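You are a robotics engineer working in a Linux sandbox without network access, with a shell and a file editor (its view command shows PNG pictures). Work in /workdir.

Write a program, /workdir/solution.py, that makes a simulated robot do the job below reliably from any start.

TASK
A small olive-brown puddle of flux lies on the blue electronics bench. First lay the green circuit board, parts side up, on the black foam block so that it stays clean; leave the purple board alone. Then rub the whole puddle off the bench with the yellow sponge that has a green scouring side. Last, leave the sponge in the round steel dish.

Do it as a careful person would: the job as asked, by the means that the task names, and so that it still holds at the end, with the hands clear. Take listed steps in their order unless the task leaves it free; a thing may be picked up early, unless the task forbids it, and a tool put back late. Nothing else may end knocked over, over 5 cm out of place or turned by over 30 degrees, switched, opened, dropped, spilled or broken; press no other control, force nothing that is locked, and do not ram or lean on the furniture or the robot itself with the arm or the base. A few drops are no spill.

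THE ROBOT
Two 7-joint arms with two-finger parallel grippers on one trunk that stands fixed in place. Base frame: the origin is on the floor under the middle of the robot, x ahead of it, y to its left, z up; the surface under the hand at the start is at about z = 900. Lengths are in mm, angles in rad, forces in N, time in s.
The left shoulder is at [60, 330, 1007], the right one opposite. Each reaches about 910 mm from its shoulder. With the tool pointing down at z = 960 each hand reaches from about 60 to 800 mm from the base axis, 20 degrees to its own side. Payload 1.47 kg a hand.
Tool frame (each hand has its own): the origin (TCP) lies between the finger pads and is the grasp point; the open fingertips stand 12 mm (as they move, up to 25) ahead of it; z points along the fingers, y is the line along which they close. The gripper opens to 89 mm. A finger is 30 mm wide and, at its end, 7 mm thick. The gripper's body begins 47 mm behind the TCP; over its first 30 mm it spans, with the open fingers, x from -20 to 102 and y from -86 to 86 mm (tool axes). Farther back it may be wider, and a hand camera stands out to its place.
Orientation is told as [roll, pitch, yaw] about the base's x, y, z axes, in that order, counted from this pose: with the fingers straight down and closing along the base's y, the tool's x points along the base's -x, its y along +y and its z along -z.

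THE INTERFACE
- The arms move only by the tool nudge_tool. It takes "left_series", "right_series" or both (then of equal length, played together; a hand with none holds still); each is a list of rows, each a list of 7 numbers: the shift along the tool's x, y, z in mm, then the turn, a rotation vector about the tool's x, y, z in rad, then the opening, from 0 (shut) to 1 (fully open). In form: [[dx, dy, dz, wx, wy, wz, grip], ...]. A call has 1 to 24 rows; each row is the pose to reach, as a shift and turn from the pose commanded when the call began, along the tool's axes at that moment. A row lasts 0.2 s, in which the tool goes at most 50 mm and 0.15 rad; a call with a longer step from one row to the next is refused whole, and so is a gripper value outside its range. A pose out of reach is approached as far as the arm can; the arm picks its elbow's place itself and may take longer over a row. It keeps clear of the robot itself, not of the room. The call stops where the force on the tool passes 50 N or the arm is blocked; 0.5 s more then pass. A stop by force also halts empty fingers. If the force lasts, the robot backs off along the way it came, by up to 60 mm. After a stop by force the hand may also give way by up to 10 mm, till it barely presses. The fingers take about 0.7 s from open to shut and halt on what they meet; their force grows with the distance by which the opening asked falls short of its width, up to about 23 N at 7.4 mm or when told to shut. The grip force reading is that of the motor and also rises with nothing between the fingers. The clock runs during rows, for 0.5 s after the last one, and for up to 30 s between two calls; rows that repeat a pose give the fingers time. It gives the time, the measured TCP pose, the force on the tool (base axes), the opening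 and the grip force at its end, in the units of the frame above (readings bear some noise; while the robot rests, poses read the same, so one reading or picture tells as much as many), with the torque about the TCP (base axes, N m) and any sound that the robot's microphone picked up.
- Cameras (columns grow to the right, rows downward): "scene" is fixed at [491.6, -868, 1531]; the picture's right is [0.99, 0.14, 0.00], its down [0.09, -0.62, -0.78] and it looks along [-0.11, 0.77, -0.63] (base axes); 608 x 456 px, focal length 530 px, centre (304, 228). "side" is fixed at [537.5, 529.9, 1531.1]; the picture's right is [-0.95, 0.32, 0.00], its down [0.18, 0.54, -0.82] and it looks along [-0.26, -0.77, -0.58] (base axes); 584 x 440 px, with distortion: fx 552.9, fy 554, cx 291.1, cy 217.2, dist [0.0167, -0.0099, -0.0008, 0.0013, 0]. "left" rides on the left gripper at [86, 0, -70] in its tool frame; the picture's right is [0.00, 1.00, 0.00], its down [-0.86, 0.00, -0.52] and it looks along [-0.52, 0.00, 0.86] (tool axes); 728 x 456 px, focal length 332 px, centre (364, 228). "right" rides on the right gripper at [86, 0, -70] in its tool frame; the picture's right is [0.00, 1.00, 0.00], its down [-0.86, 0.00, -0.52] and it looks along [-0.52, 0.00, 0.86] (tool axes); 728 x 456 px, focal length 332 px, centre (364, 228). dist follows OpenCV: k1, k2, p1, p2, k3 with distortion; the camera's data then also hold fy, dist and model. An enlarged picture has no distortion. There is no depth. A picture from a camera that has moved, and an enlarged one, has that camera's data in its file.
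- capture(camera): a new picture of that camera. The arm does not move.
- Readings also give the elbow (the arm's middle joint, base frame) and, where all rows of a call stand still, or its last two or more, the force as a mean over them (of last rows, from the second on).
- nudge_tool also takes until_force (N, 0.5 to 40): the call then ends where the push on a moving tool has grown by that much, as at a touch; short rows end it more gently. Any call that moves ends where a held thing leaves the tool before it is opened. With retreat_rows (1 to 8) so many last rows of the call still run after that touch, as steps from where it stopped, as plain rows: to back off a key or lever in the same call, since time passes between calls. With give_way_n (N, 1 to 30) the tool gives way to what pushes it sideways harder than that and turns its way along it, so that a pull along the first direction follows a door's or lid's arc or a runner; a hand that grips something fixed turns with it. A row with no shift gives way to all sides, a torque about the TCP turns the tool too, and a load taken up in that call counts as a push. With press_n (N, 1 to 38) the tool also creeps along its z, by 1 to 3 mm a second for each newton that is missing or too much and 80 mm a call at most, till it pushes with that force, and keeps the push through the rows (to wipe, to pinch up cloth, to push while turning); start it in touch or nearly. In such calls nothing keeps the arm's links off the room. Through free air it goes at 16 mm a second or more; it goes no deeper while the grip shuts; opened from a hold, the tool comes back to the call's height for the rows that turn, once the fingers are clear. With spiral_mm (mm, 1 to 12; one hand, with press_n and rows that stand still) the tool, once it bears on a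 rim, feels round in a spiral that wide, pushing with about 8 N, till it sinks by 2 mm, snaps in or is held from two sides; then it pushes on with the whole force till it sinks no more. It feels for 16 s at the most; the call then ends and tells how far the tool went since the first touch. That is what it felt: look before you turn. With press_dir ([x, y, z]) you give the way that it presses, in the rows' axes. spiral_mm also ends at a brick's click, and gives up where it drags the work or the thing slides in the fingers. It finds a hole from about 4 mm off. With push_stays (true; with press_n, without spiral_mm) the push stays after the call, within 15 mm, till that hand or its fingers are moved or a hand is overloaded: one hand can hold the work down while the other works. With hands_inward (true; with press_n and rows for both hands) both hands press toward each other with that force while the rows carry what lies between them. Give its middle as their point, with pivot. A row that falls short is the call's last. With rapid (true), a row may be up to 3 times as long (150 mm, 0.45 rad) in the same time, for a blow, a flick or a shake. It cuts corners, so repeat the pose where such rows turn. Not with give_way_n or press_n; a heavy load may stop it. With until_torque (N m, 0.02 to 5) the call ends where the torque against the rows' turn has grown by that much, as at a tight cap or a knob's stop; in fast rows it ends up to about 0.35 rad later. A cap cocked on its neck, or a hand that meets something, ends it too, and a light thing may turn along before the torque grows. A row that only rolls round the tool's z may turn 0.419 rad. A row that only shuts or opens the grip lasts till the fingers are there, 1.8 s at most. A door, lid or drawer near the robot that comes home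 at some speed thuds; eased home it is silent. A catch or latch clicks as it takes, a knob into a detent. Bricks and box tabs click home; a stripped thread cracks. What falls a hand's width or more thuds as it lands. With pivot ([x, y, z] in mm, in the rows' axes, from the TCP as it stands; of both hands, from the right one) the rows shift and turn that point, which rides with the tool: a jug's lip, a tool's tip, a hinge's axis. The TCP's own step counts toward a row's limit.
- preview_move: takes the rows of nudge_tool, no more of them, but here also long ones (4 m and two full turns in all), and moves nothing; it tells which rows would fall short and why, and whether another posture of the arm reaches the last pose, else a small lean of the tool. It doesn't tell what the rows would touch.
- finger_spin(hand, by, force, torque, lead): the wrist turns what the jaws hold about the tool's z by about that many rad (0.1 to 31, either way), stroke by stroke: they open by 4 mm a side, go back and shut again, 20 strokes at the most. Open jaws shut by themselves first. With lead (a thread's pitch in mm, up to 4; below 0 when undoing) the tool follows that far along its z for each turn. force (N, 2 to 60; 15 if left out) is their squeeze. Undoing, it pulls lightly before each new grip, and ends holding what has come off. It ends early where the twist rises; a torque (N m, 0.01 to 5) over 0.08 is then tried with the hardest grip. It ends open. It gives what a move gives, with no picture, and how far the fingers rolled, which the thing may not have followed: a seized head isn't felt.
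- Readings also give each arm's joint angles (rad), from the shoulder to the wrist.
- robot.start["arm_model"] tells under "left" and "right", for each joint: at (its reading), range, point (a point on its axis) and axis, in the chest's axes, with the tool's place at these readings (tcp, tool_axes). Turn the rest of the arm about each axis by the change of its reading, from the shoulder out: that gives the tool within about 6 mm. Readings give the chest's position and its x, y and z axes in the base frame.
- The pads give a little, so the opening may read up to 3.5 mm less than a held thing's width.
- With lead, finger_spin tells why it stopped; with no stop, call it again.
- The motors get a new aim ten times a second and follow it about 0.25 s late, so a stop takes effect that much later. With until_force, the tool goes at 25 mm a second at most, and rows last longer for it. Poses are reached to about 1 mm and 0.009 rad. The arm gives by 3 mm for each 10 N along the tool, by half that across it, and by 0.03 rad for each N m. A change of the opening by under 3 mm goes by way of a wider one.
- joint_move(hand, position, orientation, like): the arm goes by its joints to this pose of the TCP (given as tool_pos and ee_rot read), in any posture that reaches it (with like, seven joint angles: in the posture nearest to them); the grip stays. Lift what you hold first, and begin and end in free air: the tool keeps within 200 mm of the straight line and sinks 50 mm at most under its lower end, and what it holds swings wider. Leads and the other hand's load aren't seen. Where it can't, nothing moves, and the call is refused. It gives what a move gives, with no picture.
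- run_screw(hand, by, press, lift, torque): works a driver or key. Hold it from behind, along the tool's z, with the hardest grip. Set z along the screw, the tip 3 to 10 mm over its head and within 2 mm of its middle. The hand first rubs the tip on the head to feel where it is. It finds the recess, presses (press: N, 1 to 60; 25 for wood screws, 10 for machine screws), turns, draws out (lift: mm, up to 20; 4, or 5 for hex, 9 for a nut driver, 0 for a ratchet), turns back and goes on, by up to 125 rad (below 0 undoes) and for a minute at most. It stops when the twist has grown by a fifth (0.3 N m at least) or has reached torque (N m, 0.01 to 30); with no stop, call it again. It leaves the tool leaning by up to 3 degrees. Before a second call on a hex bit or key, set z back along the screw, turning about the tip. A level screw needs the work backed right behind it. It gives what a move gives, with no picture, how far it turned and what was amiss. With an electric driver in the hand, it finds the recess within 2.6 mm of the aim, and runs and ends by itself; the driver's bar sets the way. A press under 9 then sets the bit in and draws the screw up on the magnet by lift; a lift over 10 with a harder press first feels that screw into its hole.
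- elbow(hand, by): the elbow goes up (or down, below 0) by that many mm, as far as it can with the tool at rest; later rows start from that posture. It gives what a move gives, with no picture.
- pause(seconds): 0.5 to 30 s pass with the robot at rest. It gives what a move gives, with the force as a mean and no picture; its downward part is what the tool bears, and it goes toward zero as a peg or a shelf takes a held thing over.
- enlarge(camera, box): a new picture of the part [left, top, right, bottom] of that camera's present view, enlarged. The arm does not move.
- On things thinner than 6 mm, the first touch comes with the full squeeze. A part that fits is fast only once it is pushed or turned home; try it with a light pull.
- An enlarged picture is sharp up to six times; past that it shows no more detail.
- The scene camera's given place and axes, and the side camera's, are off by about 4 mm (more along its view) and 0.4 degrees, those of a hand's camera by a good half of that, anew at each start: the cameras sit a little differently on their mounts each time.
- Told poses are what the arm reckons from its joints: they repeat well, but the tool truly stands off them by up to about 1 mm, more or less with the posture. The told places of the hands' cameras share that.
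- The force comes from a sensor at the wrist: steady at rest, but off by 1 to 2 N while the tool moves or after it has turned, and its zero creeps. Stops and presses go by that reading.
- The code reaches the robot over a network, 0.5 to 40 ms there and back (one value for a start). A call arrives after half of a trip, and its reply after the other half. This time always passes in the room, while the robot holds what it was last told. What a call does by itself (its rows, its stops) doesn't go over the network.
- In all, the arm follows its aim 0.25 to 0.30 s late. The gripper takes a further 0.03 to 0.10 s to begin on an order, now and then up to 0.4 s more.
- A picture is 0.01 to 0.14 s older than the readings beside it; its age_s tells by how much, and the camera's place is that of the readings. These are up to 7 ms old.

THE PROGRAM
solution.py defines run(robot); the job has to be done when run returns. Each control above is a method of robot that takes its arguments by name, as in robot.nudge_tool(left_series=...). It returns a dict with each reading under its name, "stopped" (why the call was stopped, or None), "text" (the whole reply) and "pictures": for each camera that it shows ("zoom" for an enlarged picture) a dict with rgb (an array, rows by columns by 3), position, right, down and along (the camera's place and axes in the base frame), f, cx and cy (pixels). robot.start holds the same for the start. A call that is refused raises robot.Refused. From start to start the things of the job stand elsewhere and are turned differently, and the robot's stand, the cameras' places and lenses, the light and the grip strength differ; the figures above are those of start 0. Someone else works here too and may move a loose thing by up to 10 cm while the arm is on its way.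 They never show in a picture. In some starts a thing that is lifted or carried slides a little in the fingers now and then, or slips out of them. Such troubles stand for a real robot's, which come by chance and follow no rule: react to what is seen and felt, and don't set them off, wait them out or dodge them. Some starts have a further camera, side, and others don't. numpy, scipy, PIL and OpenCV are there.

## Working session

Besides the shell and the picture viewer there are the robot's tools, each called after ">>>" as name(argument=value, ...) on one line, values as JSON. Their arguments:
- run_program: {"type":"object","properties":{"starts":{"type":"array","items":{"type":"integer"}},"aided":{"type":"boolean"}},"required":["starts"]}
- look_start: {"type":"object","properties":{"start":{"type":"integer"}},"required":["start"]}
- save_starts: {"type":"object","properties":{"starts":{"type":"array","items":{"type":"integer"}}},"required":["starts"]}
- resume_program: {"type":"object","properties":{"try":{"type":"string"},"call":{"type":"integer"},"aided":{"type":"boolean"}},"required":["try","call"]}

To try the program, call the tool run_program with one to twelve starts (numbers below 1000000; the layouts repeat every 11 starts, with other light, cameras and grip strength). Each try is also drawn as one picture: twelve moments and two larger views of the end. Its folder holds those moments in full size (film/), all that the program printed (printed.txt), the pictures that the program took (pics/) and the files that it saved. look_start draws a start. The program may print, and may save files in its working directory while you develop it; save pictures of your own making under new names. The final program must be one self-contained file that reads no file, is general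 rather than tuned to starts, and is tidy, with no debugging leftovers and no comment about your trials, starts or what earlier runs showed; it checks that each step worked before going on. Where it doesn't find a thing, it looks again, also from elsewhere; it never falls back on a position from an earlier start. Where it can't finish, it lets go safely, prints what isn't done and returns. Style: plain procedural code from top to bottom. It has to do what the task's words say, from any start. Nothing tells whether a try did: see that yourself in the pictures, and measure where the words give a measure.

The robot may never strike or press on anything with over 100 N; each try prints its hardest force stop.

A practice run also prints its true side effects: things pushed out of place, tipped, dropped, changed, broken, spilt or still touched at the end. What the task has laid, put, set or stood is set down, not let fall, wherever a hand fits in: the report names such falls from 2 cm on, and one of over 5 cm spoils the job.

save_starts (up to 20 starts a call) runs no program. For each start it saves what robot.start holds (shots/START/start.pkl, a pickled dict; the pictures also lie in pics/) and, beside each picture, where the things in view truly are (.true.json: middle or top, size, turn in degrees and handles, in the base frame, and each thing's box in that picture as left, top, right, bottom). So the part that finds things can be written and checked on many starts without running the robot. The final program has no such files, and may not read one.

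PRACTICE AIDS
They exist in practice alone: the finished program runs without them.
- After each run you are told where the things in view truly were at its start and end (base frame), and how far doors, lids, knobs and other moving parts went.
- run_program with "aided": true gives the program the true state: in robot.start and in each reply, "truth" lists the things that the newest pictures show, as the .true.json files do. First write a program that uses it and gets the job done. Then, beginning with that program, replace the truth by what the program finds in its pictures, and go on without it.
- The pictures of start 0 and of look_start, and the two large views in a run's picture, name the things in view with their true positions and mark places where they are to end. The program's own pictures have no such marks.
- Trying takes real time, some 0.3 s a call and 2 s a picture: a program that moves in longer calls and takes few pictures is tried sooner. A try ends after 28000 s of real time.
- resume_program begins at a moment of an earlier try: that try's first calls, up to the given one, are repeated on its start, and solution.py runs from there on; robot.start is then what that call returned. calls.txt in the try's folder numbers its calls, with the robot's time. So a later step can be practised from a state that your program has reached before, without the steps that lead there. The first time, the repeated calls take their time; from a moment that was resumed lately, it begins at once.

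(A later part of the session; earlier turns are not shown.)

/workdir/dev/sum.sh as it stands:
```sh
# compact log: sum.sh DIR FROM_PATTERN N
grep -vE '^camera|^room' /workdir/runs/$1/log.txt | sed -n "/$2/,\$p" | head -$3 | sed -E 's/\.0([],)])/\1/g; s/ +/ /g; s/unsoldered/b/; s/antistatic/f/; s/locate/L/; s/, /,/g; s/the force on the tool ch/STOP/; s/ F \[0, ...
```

View /workdir/runs/014_start20/film.png

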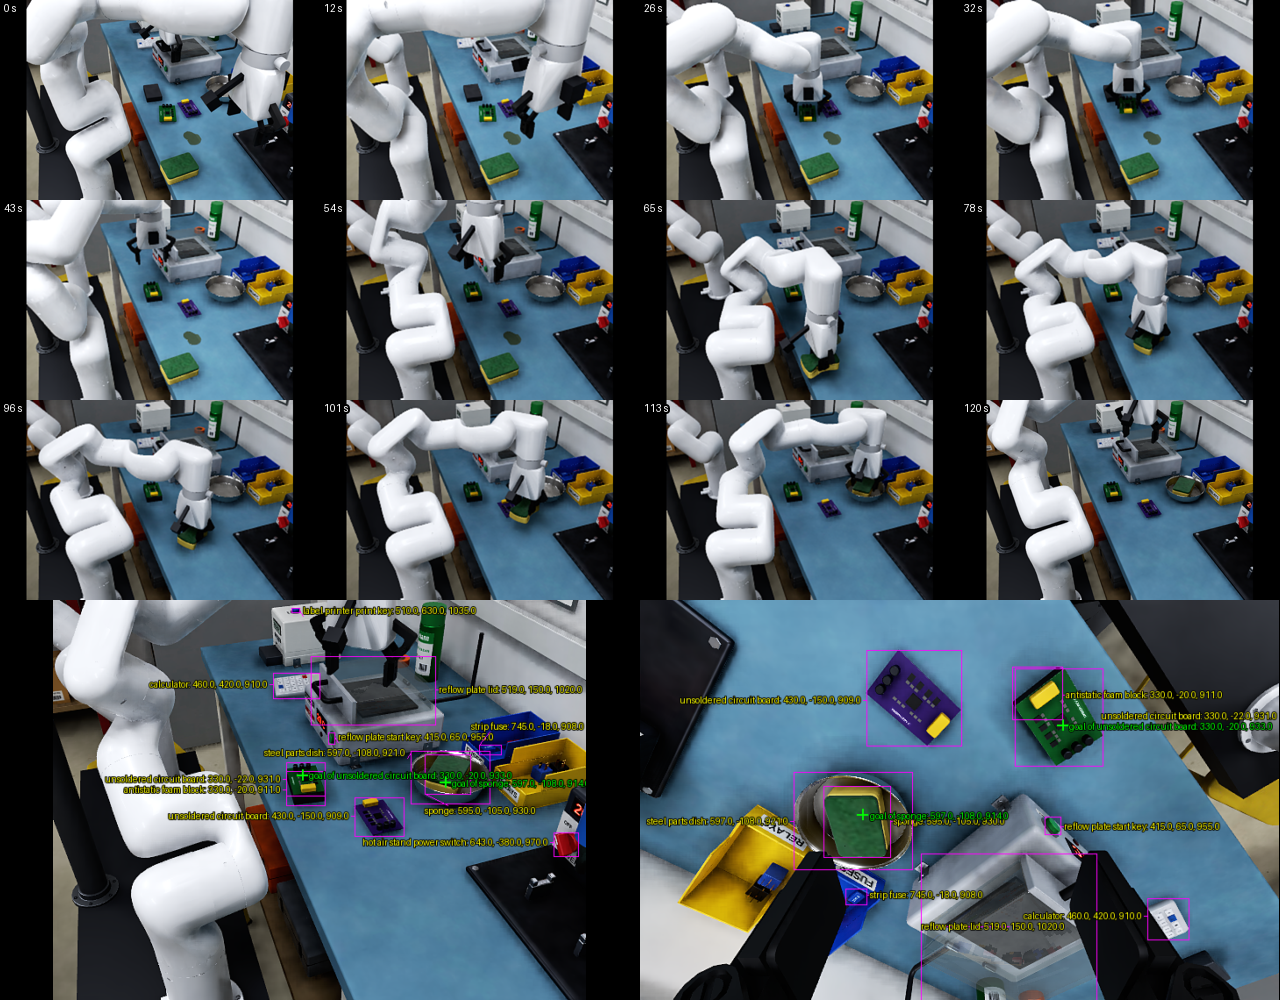

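>>> run_program(starts=[22,23,24,25,26,27,28,29])

```text
start 22: the program ran to its end; ended at 129 s after 79 calls; force stops 0; side effects: none; picture: runs/015_start22/film.png
truly, at the start (base frame, mm): unsoldered circuit board middle [342.0, -114.0, 909.0], turned -96.0 degrees; antistatic foam block middle [380.0, 80.0, 911.0]; sponge middle [484.0, -448.0, 916.0]; parts dish top [599.0, -29.0, 914.0], turned -93.0 degrees; reflow plate start key middle [465.0, 165.0, 955.0], slid to -0.0 (shut 0.0, open 4.0); unsoldered circuit board middle [480.0, -50.0, 909.0], turned 90.0 degrees; steel parts dish middle [599.0, -29.0, 921.0], turned -93.0 degrees; reflow plate lid middle [569.0, 250.0, 1020.0], turned to -0.0 degrees (shut 0.0, open 95.0); blue battery link shrink sleeve middle [372.0, -510.0, 909.0], slid to -0.0 (shut 0.0, open 40.0); crimped battery link middle [370.0, -550.0, 908.0], turned 87.0 degrees; hot air stand power switch middle [693.0, -280.0, 970.0], turned to 0.0 degrees (shut 0.0, open 90.0); hot air stand heat dial middle [693.0, -360.0, 975.0], turned to 0.0 degrees (shut 0.0, open 180.0)
truly, at the end (base frame, mm): unsoldered circuit board middle [378.0, 81.0, 931.0], turned -99.0 degrees; antistatic foam block middle [380.0, 80.0, 911.0]; sponge middle [601.0, -27.0, 930.0]; parts dish top [599.0, -29.0, 914.0], turned -93.0 degrees; unsoldered circuit board middle [480.0, -50.0, 909.0], turned 90.0 degrees; reflow plate start key middle [465.0, 165.0, 955.0], slid to -0.0 (shut 0.0, open 4.0); steel parts dish middle [599.0, -29.0, 921.0], turned -93.0 degrees; reflow plate lid middle [569.0, 250.0, 1020.0], turned to -0.0 degrees (shut 0.0, open 95.0); calculator middle [510.0, 520.0, 910.0], turned -100.0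 degrees; hot air stand power switch middle [693.0, -280.0, 970.0], turned to 0.0 degrees (shut 0.0, open 90.0)
truly, parts that move: reflow plate start key slides from 0 (shut) to 4 (open) mm: -0 at the start, -0 to -0 on the way, -0 at the end; reflow plate lid turns from 0 (shut) to 95 (open) degrees: -0 at the start, -0 to -0 on the way, -0 at the end; blue battery link shrink sleeve slides from 0 (shut) to 40 (open) mm: -0 at the start, -0 to -0 on the way, -0 at the end; hot air stand power switch turns from 0 (shut) to 90 (open) degrees: 0 at the start, 0 to 0 on the way, 0 at the end; hot air stand heat dial turns from 0 (shut) to 180 (open) degrees: 0 at the start, 0 to 0 on the way, 0 at the end; drivers drawer slides from 0 (shut) to 396 (open) mm: 0 at the start, 0 to 0 on the way, 0 at the end; lug crimper ram slides from 0 (shut) to 57 (open) mm: -0 at the start, -0 to -0 on the way, -0 at the end
The board hasn't been laid on the foam yet; taking it again.
Done: lay the green board on the foam
Done: rub off the puddle
Done: leave the sponge in the dish

start 23: the program ran to its end; ended at 107 s after 63 calls; force stops 0; side effects: none; picture: runs/015_start23/film.png
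truly, at the start (base frame, mm): unsoldered circuit board middle [312.0, -107.0, 909.0], turned -147.0 degrees; antistatic foam block middle [330.0, 30.0, 911.0]; sponge middle [445.0, -486.0, 916.0]; parts dish top [571.0, -14.0, 914.0], turned -70.0 degrees; reflow plate start key middle [415.0, 115.0, 955.0], slid to -0.0 (shut 0.0, open 4.0); reflow plate lid middle [519.0, 200.0, 1020.0], turned to -0.0 degrees (shut 0.0, open 95.0); unsoldered circuit board middle [430.0, -100.0, 909.0], turned 90.0 degrees; steel parts dish middle [571.0, -14.0, 921.0], turned -70.0 degrees; blue battery link shrink sleeve middle [322.0, -560.0, 909.0], slid to -0.0 (shut 0.0, open 40.0); hot air stand power switch middle [643.0, -330.0, 970.0], turned to 0.0 degrees (shut 0.0, open 90.0); hot air stand heat dial middle [643.0, -410.0, 975.0], turned to 0.0 degrees (shut 0.0, open 180.0); crimped battery link middle [320.0, -600.0, 908.0], turned 87.0 degrees
truly, at the end (base frame, mm): unsoldered circuit board middle [334.0, 32.0, 930.0], turned 83.0 degrees; antistatic foam block middle [330.0, 30.0, 911.0]; sponge middle [572.0, -14.0, 930.0]; parts dish top [571.0, -14.0, 914.0], turned -70.0 degrees; reflow plate start key middle [415.0, 115.0, 955.0], slid to -0.0 (shut 0.0, open 4.0); unsoldered circuit board middle [430.0, -100.0, 909.0], turned 90.0 degrees; reflow plate lid middle [519.0, 200.0, 1020.0], turned to -0.0 degrees (shut 0.0, open 95.0); steel parts dish middle [571.0, -14.0, 921.0], turned -70.0 degrees; calculator middle [460.0, 470.0, 910.0], turned -100.0 degrees; label printer print key middle [510.0, 680.0, 1035.0], slid to -0.0 (shut 0.0, open 4.0); strip fuse middle [745.0, 32.0, 908.0], turned 179.0 degrees; hot air stand power switch middle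 [643.0, -330.0, 970.0], turned to 0.0 degrees (shut 0.0, open 90.0)
truly, parts that move: reflow plate start key slides from 0 (shut) to 4 (open) mm: -0 at the start, -0 to -0 on the way, -0 at the end; reflow plate lid turns from 0 (shut) to 95 (open) degrees: -0 at the start, -0 to -0 on the way, -0 at the end; blue battery link shrink sleeve slides from 0 (shut) to 40 (open) mm: -0 at the start, -0 to -0 on the way, -0 at the end; hot air stand power switch turns from 0 (shut) to 90 (open) degrees: 0 at the start, 0 to 0 on the way, 0 at the end; hot air stand heat dial turns from 0 (shut) to 180 (open) degrees: 0 at the start, 0 to 0 on the way, 0 at the end; label printer print key slides from 0 (shut) to 4 (open) mm: -0 at the start, -0 to -0 on the way, -0 at the end; drivers drawer slides from 0 (shut) to 396 (open) mm: 0 at the start, 0 to 0 on the way, 0 at the end
Done: lay the green board on the foam
Done: rub off the puddle
Done: leave the sponge in the dish

start 24: the program ran to its end; ended at 117 s after 67 calls; force stops 0; side effects: none; picture: runs/015_start24/film.png
truly, at the start (base frame, mm): unsoldered circuit board middle [393.0, -133.0, 909.0], turned -128.0 degrees; antistatic foam block middle [430.0, 30.0, 911.0]; sponge middle [405.0, -413.0, 916.0]; parts dish top [659.0, -59.0, 914.0], turned -80.0 degrees; reflow plate start key middle [515.0, 115.0, 955.0], slid to -0.0 (shut 0.0, open 4.0); unsoldered circuit board middle [530.0, -100.0, 909.0], turned 90.0 degrees; reflow plate lid middle [619.0, 200.0, 1020.0], turned to -0.0 degrees (shut 0.0, open 95.0); steel parts dish middle [659.0, -59.0, 921.0], turned -80.0 degrees
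truly, at the end (base frame, mm): unsoldered circuit board middle [428.0, 30.0, 931.0], turned -98.0 degrees; antistatic foam block middle [430.0, 30.0, 911.0]; sponge middle [660.0, -56.0, 930.0]; parts dish top [659.0, -59.0, 914.0], turned -80.0 degrees; unsoldered circuit board middle [530.0, -100.0, 909.0], turned 90.0 degrees; reflow plate start key middle [515.0, 115.0, 955.0], slid to -0.0 (shut 0.0, open 4.0); steel parts dish middle [659.0, -59.0, 921.0], turned -80.0 degrees; reflow plate lid middle [619.0, 200.0, 1020.0], turned to -0.0 degrees (shut 0.0, open 95.0); calculator middle [560.0, 470.0, 910.0], turned -100.0 degrees
truly, parts that move: reflow plate start key slides from 0 (shut) to 4 (open) mm: -0 at the start, -0 to -0 on the way, -0 at the end; reflow plate lid turns from 0 (shut) to 95 (open) degrees: -0 at the start, -0 to -0 on the way, -0 at the end; hot air stand power switch turns from 0 (shut) to 90 (open) degrees: 0 at the start, 0 to 0 on the way, 0 at the end; blue battery link shrink sleeve slides from 0 (shut) to 40 (open) mm: -0 at the start, -0 to -0 on the way, -0 at the end; hot air stand heat dial turns from 0 (shut) to 180 (open) degrees: 0 at the start, 0 to 0 on the way, 0 at the end
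Done: lay the green board on the foam
Done: rub off the puddle
Done: leave the sponge in the dish

start 25: the program ran to its end; ended at 113 s after 64 calls; force stops 0; side effects: none; picture: runs/015_start25/film.png
truly, at the start (base frame, mm): unsoldered circuit board middle [335.0, -119.0, 909.0], turned 77.0 degrees; antistatic foam block middle [380.0, 30.0, 911.0]; sponge middle [462.0, -392.0, 916.0]; parts dish top [614.0, -160.0, 914.0], turned -83.0 degrees; reflow plate start key middle [465.0, 115.0, 955.0], slid to -0.0 (shut 0.0, open 4.0); blue battery link shrink sleeve middle [372.0, -560.0, 909.0], slid to -0.0 (shut 0.0, open 40.0); hot air stand heat dial middle [693.0, -410.0, 975.0], turned to 0.0 degrees (shut 0.0, open 180.0); unsoldered circuit board middle [480.0, -100.0, 909.0], turned 90.0 degrees; crimped battery link middle [370.0, -600.0, 908.0], turned 87.0 degrees; hot air stand power switch middle [693.0, -330.0, 970.0], turned to 0.0 degrees (shut 0.0, open 90.0); reflow plate lid middle [569.0, 200.0, 1020.0], turned to -0.0 degrees (shut 0.0, open 95.0); steel parts dish middle [614.0, -160.0, 921.0], turned -83.0 degrees
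truly, at the end (base frame, mm): unsoldered circuit board middle [379.0, 31.0, 931.0], turned 83.0 degrees; antistatic foam block middle [380.0, 30.0, 911.0]; sponge middle [617.0, -159.0, 930.0]; parts dish top [614.0, -160.0, 914.0], turned -83.0 degrees; unsoldered circuit board middle [480.0, -100.0, 909.0], turned 90.0 degrees; steel parts dish middle [614.0, -160.0, 921.0], turned -83.0 degrees; reflow plate start key middle [465.0, 115.0, 955.0], slid to -0.0 (shut 0.0, open 4.0); calculator middle [510.0, 470.0, 910.0], turned -100.0 degrees; hot air stand power switch middle [693.0, -330.0, 970.0], turned to 0.0 degrees (shut 0.0, open 90.0); reflow plate lid middle [569.0, 200.0, 1020.0], turned to -0.0 degrees (shut 0.0, open 95.0); hot air stand heat dial middle [693.0, -410.0, 975.0], turned to 0.0 degrees (shut 0.0, open 180.0)
truly, parts that move: reflow plate start key slides from 0 (shut) to 4 (open) mm: -0 at the start, -0 to -0 on the way, -0 at the end; blue battery link shrink sleeve slides from 0 (shut) to 40 (open) mm: -0 at the start, -0 to -0 on the way, -0 at the end; hot air stand heat dial turns from 0 (shut) to 180 (open) degrees: 0 at the start, 0 to 0 on the way, 0 at the end; hot air stand power switch turns from 0 (shut) to 90 (open) degrees: 0 at the start, 0 to 0 on the way, 0 at the end; reflow plate lid turns from 0 (shut) to 95 (open) degrees: -0 at the start, -0 to -0 on the way, -0 at the end
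Done: lay the green board on the foam
Done: rub off the puddle
Done: leave the sponge in the dish

start 26: the program ran to its end; ended at 121 s after 69 calls; force stops 0; side effects: none; picture: runs/015_start26/film.png
truly, at the start (base frame, mm): unsoldered circuit board middle [322.0, -83.0, 909.0], turned 57.0 degrees; antistatic foam block middle [330.0, 30.0, 911.0]; sponge middle [442.0, -567.0, 916.0]; parts dish top [573.0, -123.0, 914.0], turned 96.0 degrees; reflow plate start key middle [415.0, 115.0, 955.0], slid to -0.0 (shut 0.0, open 4.0); unsoldered circuit board middle [430.0, -100.0, 909.0], turned 90.0 degrees; reflow plate lid middle [519.0, 200.0, 1020.0], turned to -0.0 degrees (shut 0.0, open 95.0); blue battery link shrink sleeve middle [322.0, -560.0, 909.0], slid to -0.0 (shut 0.0, open 40.0); steel parts dish middle [573.0, -123.0, 921.0], turned 96.0 degrees; crimped battery link middle [320.0, -600.0, 908.0], turned 87.0 degrees; hot air stand heat dial middle [643.0, -410.0, 975.0], turned to 0.0 degrees (shut 0.0, open 180.0); hot air stand power switch middle [643.0, -330.0, 970.0], turned to 0.0 degrees (shut 0.0, open 90.0); strip fuse middle [745.0, 32.0, 908.0], turned 179.0 degrees; bin of fuses middle [770.0, 0.0, 937.0], turned -90.0 degrees
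truly, at the end (base frame, mm): unsoldered circuit board middle [332.0, 29.0, 931.0], turned 83.0 degrees; antistatic foam block middle [330.0, 30.0, 911.0]; sponge middle [571.0, -122.0, 930.0]; parts dish top [573.0, -123.0, 914.0], turned 96.0 degrees; unsoldered circuit board middle [430.0, -100.0, 909.0], turned 90.0 degrees; steel parts dish middle [573.0, -123.0, 921.0], turned 96.0 degrees; reflow plate start key middle [415.0, 115.0, 955.0], slid to -0.0 (shut 0.0, open 4.0); calculator middle [460.0, 470.0, 910.0], turned -100.0 degrees; hot air stand power switch middle [643.0, -330.0, 970.0], turned to 0.0 degrees (shut 0.0, open 90.0); reflow plate lid middle [519.0, 200.0, 1020.0], turned to -0.0 degrees (shut 0.0, open 95.0); label printer print key middle [510.0, 680.0, 1035.0], slid to -0.0 (shut 0.0, open 4.0); hot air stand heat dial middle [643.0, -410.0, 975.0], turned to 0.0 degrees (shut 0.0, open 180.0)
truly, parts that move: reflow plate start key slides from 0 (shut) to 4 (open) mm: -0 at the start, -0 to -0 on the way, -0 at the end; reflow plate lid turns from 0 (shut) to 95 (open) degrees: -0 at the start, -0 to -0 on the way, -0 at the end; blue battery link shrink sleeve slides from 0 (shut) to 40 (open) mm: -0 at the start, -0 to -0 on the way, -0 at the end; hot air stand heat dial turns from 0 (shut) to 180 (open) degrees: 0 at the start, 0 to 0 on the way, 0 at the end; hot air stand power switch turns from 0 (shut) to 90 (open) degrees: 0 at the start, 0 to 0 on the way, 0 at the end; label printer print key slides from 0 (shut) to 4 (open) mm: -0 at the start, -0 to -0 on the way, -0 at the end; lug crimper ram slides from 0 (shut) to 57 (open) mm: -0 at the start, -0 to -0 on the way, -0 at the end; drivers drawer slides from 0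 (shut) to 396 (open) mm: 0 at the start, 0 to 0 on the way, 0 at the end
Done: lay the green board on the foam
Done: rub off the puddle
Done: leave the sponge in the dish

start 27: the program ran to its end; ended at 112 s after 64 calls; force stops 0; side effects: none; picture: runs/015_start27/film.png
truly, at the start (base frame, mm): unsoldered circuit board middle [294.0, -73.0, 909.0], turned 145.0 degrees; antistatic foam block middle [330.0, 30.0, 911.0]; sponge middle [281.0, -422.0, 916.0]; parts dish top [573.0, -73.0, 914.0], turned 99.0 degrees; reflow plate start key middle [415.0, 115.0, 955.0], slid to -0.0 (shut 0.0, open 4.0); blue battery link shrink sleeve middle [322.0, -560.0, 909.0], slid to -0.0 (shut 0.0, open 40.0); hot air stand heat dial middle [643.0, -410.0, 975.0], turned to 0.0 degrees (shut 0.0, open 180.0); crimped battery link middle [320.0, -600.0, 908.0], turned 87.0 degrees; hot air stand power switch middle [643.0, -330.0, 970.0], turned to 0.0 degrees (shut 0.0, open 90.0); reflow plate lid middle [519.0, 200.0, 1020.0], turned to -0.0 degrees (shut 0.0, open 95.0); unsoldered circuit board middle [430.0, -100.0, 909.0], turned 90.0 degrees; steel parts dish middle [573.0, -73.0, 921.0], turned 99.0 degrees
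truly, at the end (base frame, mm): unsoldered circuit board middle [331.0, 33.0, 930.0], turned 83.0 degrees; antistatic foam block middle [330.0, 30.0, 911.0]; sponge middle [569.0, -71.0, 930.0]; parts dish top [573.0, -73.0, 914.0], turned 99.0 degrees; unsoldered circuit board middle [430.0, -100.0, 909.0], turned 90.0 degrees; reflow plate start key middle [415.0, 115.0, 955.0], slid to -0.0 (shut 0.0, open 4.0); steel parts dish middle [573.0, -73.0, 921.0], turned 99.0 degrees; reflow plate lid middle [519.0, 200.0, 1020.0], turned to -0.0 degrees (shut 0.0, open 95.0); calculator middle [460.0, 470.0, 910.0], turned -100.0 degrees; label printer print key middle [510.0, 680.0, 1035.0], slid to -0.0 (shut 0.0, open 4.0); hot air stand power switch middle [643.0, -330.0, 970.0], turned to 0.0 degrees (shut 0.0, open 90.0)
truly, parts that move: reflow plate start key slides from 0 (shut) to 4 (open) mm: -0 at the start, -0 to -0 on the way, -0 at the end; blue battery link shrink sleeve slides from 0 (shut) to 40 (open) mm: -0 at the start, -0 to -0 on the way, -0 at the end; hot air stand heat dial turns from 0 (shut) to 180 (open) degrees: 0 at the start, 0 to 0 on the way, 0 at the end; hot air stand power switch turns from 0 (shut) to 90 (open) degrees: 0 at the start, 0 to 0 on the way, 0 at the end; reflow plate lid turns from 0 (shut) to 95 (open) degrees: -0 at the start, -0 to -0 on the way, -0 at the end; label printer print key slides from 0 (shut) to 4 (open) mm: -0 at the start, -0 to -0 on the way, -0 at the end
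Done: lay the green board on the foam
Done: rub off the puddle
Done: leave the sponge in the dish

start 28: the program ran to its end; ended at 112 s after 66 calls; force stops 0; side effects: none; picture: runs/015_start28/film.png
truly, at the start (base frame, mm): unsoldered circuit board middle [339.0, -263.0, 909.0], turned -89.0 degrees; antistatic foam block middle [380.0, -20.0, 911.0]; sponge middle [364.0, -443.0, 916.0]; parts dish top [624.0, -217.0, 914.0], turned -113.0 degrees; reflow plate start key middle [465.0, 65.0, 955.0], slid to -0.0 (shut 0.0, open 4.0); unsoldered circuit board middle [480.0, -150.0, 909.0], turned 90.0 degrees; blue battery link shrink sleeve middle [372.0, -610.0, 909.0], slid to -0.0 (shut 0.0, open 40.0); reflow plate lid middle [569.0, 150.0, 1020.0], turned to -0.0 degrees (shut 0.0, open 95.0); crimped battery link middle [370.0, -650.0, 908.0], turned 87.0 degrees; steel parts dish middle [624.0, -217.0, 921.0], turned -113.0 degrees
truly, at the end (base frame, mm): unsoldered circuit board middle [380.0, -23.0, 931.0], turned -96.0 degrees; antistatic foam block middle [380.0, -20.0, 911.0]; sponge middle [624.0, -218.0, 930.0]; parts dish top [624.0, -217.0, 914.0], turned -113.0 degrees; unsoldered circuit board middle [480.0, -150.0, 909.0], turned 90.0 degrees; steel parts dish middle [624.0, -217.0, 921.0], turned -113.0 degrees; reflow plate start key middle [465.0, 65.0, 955.0], slid to -0.0 (shut 0.0, open 4.0); calculator middle [510.0, 420.0, 910.0], turned -100.0 degrees; hot air stand power switch middle [693.0, -380.0, 970.0], turned to 0.0 degrees (shut 0.0, open 90.0); hot air stand heat dial middle [693.0, -460.0, 975.0], turned to 0.0 degrees (shut 0.0, open 180.0); reflow plate lid middle [569.0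, 150.0, 1020.0], turned to -0.0 degrees (shut 0.0, open 95.0)
truly, parts that move: reflow plate start key slides from 0 (shut) to 4 (open) mm: -0 at the start, -0 to -0 on the way, -0 at the end; blue battery link shrink sleeve slides from 0 (shut) to 40 (open) mm: -0 at the start, -0 to -0 on the way, -0 at the end; reflow plate lid turns from 0 (shut) to 95 (open) degrees: -0 at the start, -0 to -0 on the way, -0 at the end; hot air stand power switch turns from 0 (shut) to 90 (open) degrees: 0 at the start, 0 to 0 on the way, 0 at the end; hot air stand heat dial turns from 0 (shut) to 180 (open) degrees: 0 at the start, 0 to 0 on the way, 0 at the end
Done: lay the green board on the foam
Done: rub off the puddle
Done: leave the sponge in the dish

start 29: the program ran to its end; ended at 113 s after 65 calls; force stops 0; side effects: none; picture: runs/015_start29/film.png
truly, at the start (base frame, mm): unsoldered circuit board middle [350.0, -112.0, 909.0], turned -152.0 degrees; antistatic foam block middle [380.0, 30.0, 911.0]; sponge middle [502.0, -415.0, 916.0]; parts dish top [620.0, -100.0, 914.0], turned 90.0 degrees; reflow plate start key middle [465.0, 115.0, 955.0], slid to -0.0 (shut 0.0, open 4.0); unsoldered circuit board middle [480.0, -100.0, 909.0], turned 90.0 degrees; reflow plate lid middle [569.0, 200.0, 1020.0], turned to -0.0 degrees (shut 0.0, open 95.0); blue battery link shrink sleeve middle [372.0, -560.0, 909.0], slid to -0.0 (shut 0.0, open 40.0); steel parts dish middle [620.0, -100.0, 921.0], turned 90.0 degrees; crimped battery link middle [370.0, -600.0, 908.0], turned 87.0 degrees; hot air stand power switch middle [693.0, -330.0, 970.0], turned to 0.0 degrees (shut 0.0, open 90.0); hot air stand heat dial middle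 [693.0, -410.0, 975.0], turned to 0.0 degrees (shut 0.0, open 180.0)
truly, at the end (base frame, mm): unsoldered circuit board middle [378.0, 31.0, 931.0], turned 83.0 degrees; antistatic foam block middle [380.0, 30.0, 911.0]; sponge middle [615.0, -96.0, 930.0]; parts dish top [620.0, -100.0, 914.0], turned 90.0 degrees; unsoldered circuit board middle [480.0, -100.0, 909.0], turned 90.0 degrees; reflow plate start key middle [465.0, 115.0, 955.0], slid to -0.0 (shut 0.0, open 4.0); steel parts dish middle [620.0, -100.0, 921.0], turned 90.0 degrees; reflow plate lid middle [569.0, 200.0, 1020.0], turned to -0.0 degrees (shut 0.0, open 95.0); calculator middle [510.0, 470.0, 910.0], turned -100.0 degrees; hot air stand power switch middle [693.0, -330.0, 970.0], turned to 0.0 degrees (shut 0.0, open 90.0); label printer print key middle [560.0, 680.0, 1035.0], slid to -0.0 (shut 0.0, open 4.0)
truly, parts that move: reflow plate start key slides from 0 (shut) to 4 (open) mm: -0 at the start, -0 to -0 on the way, -0 at the end; reflow plate lid turns from 0 (shut) to 95 (open) degrees: -0 at the start, -0 to -0 on the way, -0 at the end; blue battery link shrink sleeve slides from 0 (shut) to 40 (open) mm: -0 at the start, -0 to -0 on the way, -0 at the end; hot air stand power switch turns from 0 (shut) to 90 (open) degrees: 0 at the start, 0 to 0 on the way, 0 at the end; hot air stand heat dial turns from 0 (shut) to 180 (open) degrees: 0 at the start, 0 to 0 on the way, 0 at the end; label printer print key slides from 0 (shut) to 4 (open) mm: -0 at the start, -0 to -0 on the way, -0 at the end; drivers drawer slides from 0 (shut) to 396 (open) mm: 0 at the start, 0 to 0 on the way, 0 at the end
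Done: lay the green board on the foam
Done: rub off the puddle
Done: leave the sponge in the dish
```

```bash
cd /workdir && bash dev/sum.sh 015_start22 'picture 1' 60; for d in 22 23 24 25 26 27 28 29; do echo "== $d"; grep -E "fell short|foam showing" runs/015_start$d/log.txt; grep room runs/015_start$d/log.txt | grep -v '0.0, 0.0, 0.0, 0.0, 0.0'; grep warmth runs/015_start$d/log.txt | awk '{printf "%s ", $5}'; echo; done
```

```text
picture 1;  L board [341,-114,2,1.47,0,0] [(0.93,1.03),(0,1.05)];  L foam [378,80,22,1.42,0,0] [(0.9,0.28),(0.9,0.26)];  L sponge [484,-445,32,0.02,0,0] [(0.89,1.05),(0,1.03)];  L dish [593,-29,42,0,0,0] [(0.99,0.95),(0,0.87)]; #5 [341,-114] 1040.8 -1.67 F [-1,0,-1] w 88.8 0 q -0.8 ; #6 [342,-114] 974.6 -1.67 w 88.8 0 q -0.8 
picture 2;  L board [348,-118,2,1.45,0,0] [(0.98,1.01)]; #8 [348,-118] 956.1 -1.68 F [-1,1,0] w 72.8 0 q -0.8 ; #9 [348,-118] 927.1 -1.69 w 72.8 0 q -0.8 4 STOP
picture 3;  L board [418,-157,2,1.62,0,0] [(0.91,0.47),(0.9,0.47)]; #11 [348,-118] 927.1 -1.69 w 72.8 0 q -0.8 ; #12 [348,-118] 957.1 -1.69 F [0,0,-1] w 72.8 0 q -0.8 ; #13 [348,-117] 1060.4 -1.69 w 72.8 0 q -0.8 ; #14 [349,-118] 1059.2 -1.69 F [0,0,-1] w 88.8 0 q -0.8 
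picture 4;  L board [418,-157,2,-1.54,0,0] [(0.95,1.02)];  L foam None [(0,0)]; #16 [418,-157] 1040.3 -1.54 F [0,0,-1] w 88.8 0 q -1.1 ; #17 [418,-156] 974.8 -1.54 w 88.8 0 q -1.1 
picture 5;  L board [418,-157,2,-1.54,0,0] [(0.93,1.02)]; #19 [418,-157] 956.8 -1.54 w 72.8 0 q -1.1 ; #20 [418,-157] 924.0 -1.54 F [-1,0,0] w 72.8 0 q -1.1 4 
picture 6;  L board [417,-157,2,-1.54,0,0] [(0.96,1.01)]; #22 [418,-157] 917.6 -1.54 w 72.8 0 q -1.1 3 STOP; #23 [417,-157] 918.7 -1.54 F [1,0,-1] w 72.8 0 q -1.1 ; #24 [417,-157] 921.1 -1.54 F [-1,0,4] w 60.1 25 q -1.1 ; #25 [417,-157] 957.7 -1.54 F [1,0,-1] w 60.1 25 q -1.1 ; #26 [379,-38] 957.4 -1.63 F [1,0,0] w 60.1 25 q -0.8 ; #27 [379,80] 958.3 -1.73 F [1,0,-1] w 60.1 25 q -0.5 
picture 7;  L board [379,81,39,-1.74,0,0] [(0.98,0.98)];  L foam [381,81,22,1.45,0,0] [(0.99,0.19)]; #29 [379,79] 949.3 -1.73 w 60.1 25 q -0.5 3.5 ; #30 [379,80] 940.8 -1.73 F [0,0,1] w 60.1 25 q -0.5 3 STOP; #31 [379,80] 940.1 -1.73 w 72.8 0 q -0.5 ; #32 [379,79] 970.1 -1.73 w 72.8 0 q -0.5 ; #33 [378,79] 1059.8 -1.73 w 72.8 0 q -0.5 ; #34 [381,82] 1059.8 -1.73 F [0,-1,0] w 88.8 0 q -0.5 
picture 8;  L board [379,81,23,1.4,0,0] [(0.97,1.02),(0.97,1.01)]; foam showing 0; #36 [328,-192] 1180.3 0.0 F [1,-1,0] w 88.8 0 q -2.5 
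picture 9;  L board [384,98,2,4.56,0,0] [(0.92,1.04),(0.9,1.03)];  L foam None [(0,1.04),(0,0.93)];  L sponge [483,-446,32,0.02,0,0] [(0.91,1.03),(0,1.03)];  L dish None [(0.99,0.55),(0,0.95)]; #38 [328,-191] 1180.4 0.0 F [1,-1,0] w 88.8 0 q -2.5 ; #39 [328,-191] 1180.4 -1.84 w 88.8 0 q -0.8 ; #40 [328,-191] 1180.3 -3.69 w 88.8 0 q 0.8 ; #41 [329,-191] 1180.1 -5.53 F [0,-1,0] w 88.8 0 q 2.4 ; #42 [485,-444] 1039.5 -6.26 F [1,0,0] w 88.8 0 q 2.8 ; #43 [483,-444] 987.1 -6.26 F [0,-1,0] w 88.8 0 q 2.8 
picture 10;  L sponge [482,-447,32,0.02,0,0] [(0.98,1.02),(0.98,1.01)]
== 22
foam showing 0
0.066] 0.05 0.04 
== 23
foam showing 0
0.052] 0.066] 0.058] 
== 24
foam showing 0
0.093] 0.086] 0.072] 
== 25
foam showing 0
0.06 0.062] 0.067] 
== 26
foam showing 0
0.079] 0.053] 0.071] 
== 27
foam showing 0
0.065] 0.069] 0.063] 
== 28
foam showing 0
0.066] 0.075] 0.071] 
== 29
foam showing 0
0.055] 0.051] 0.033] 
```

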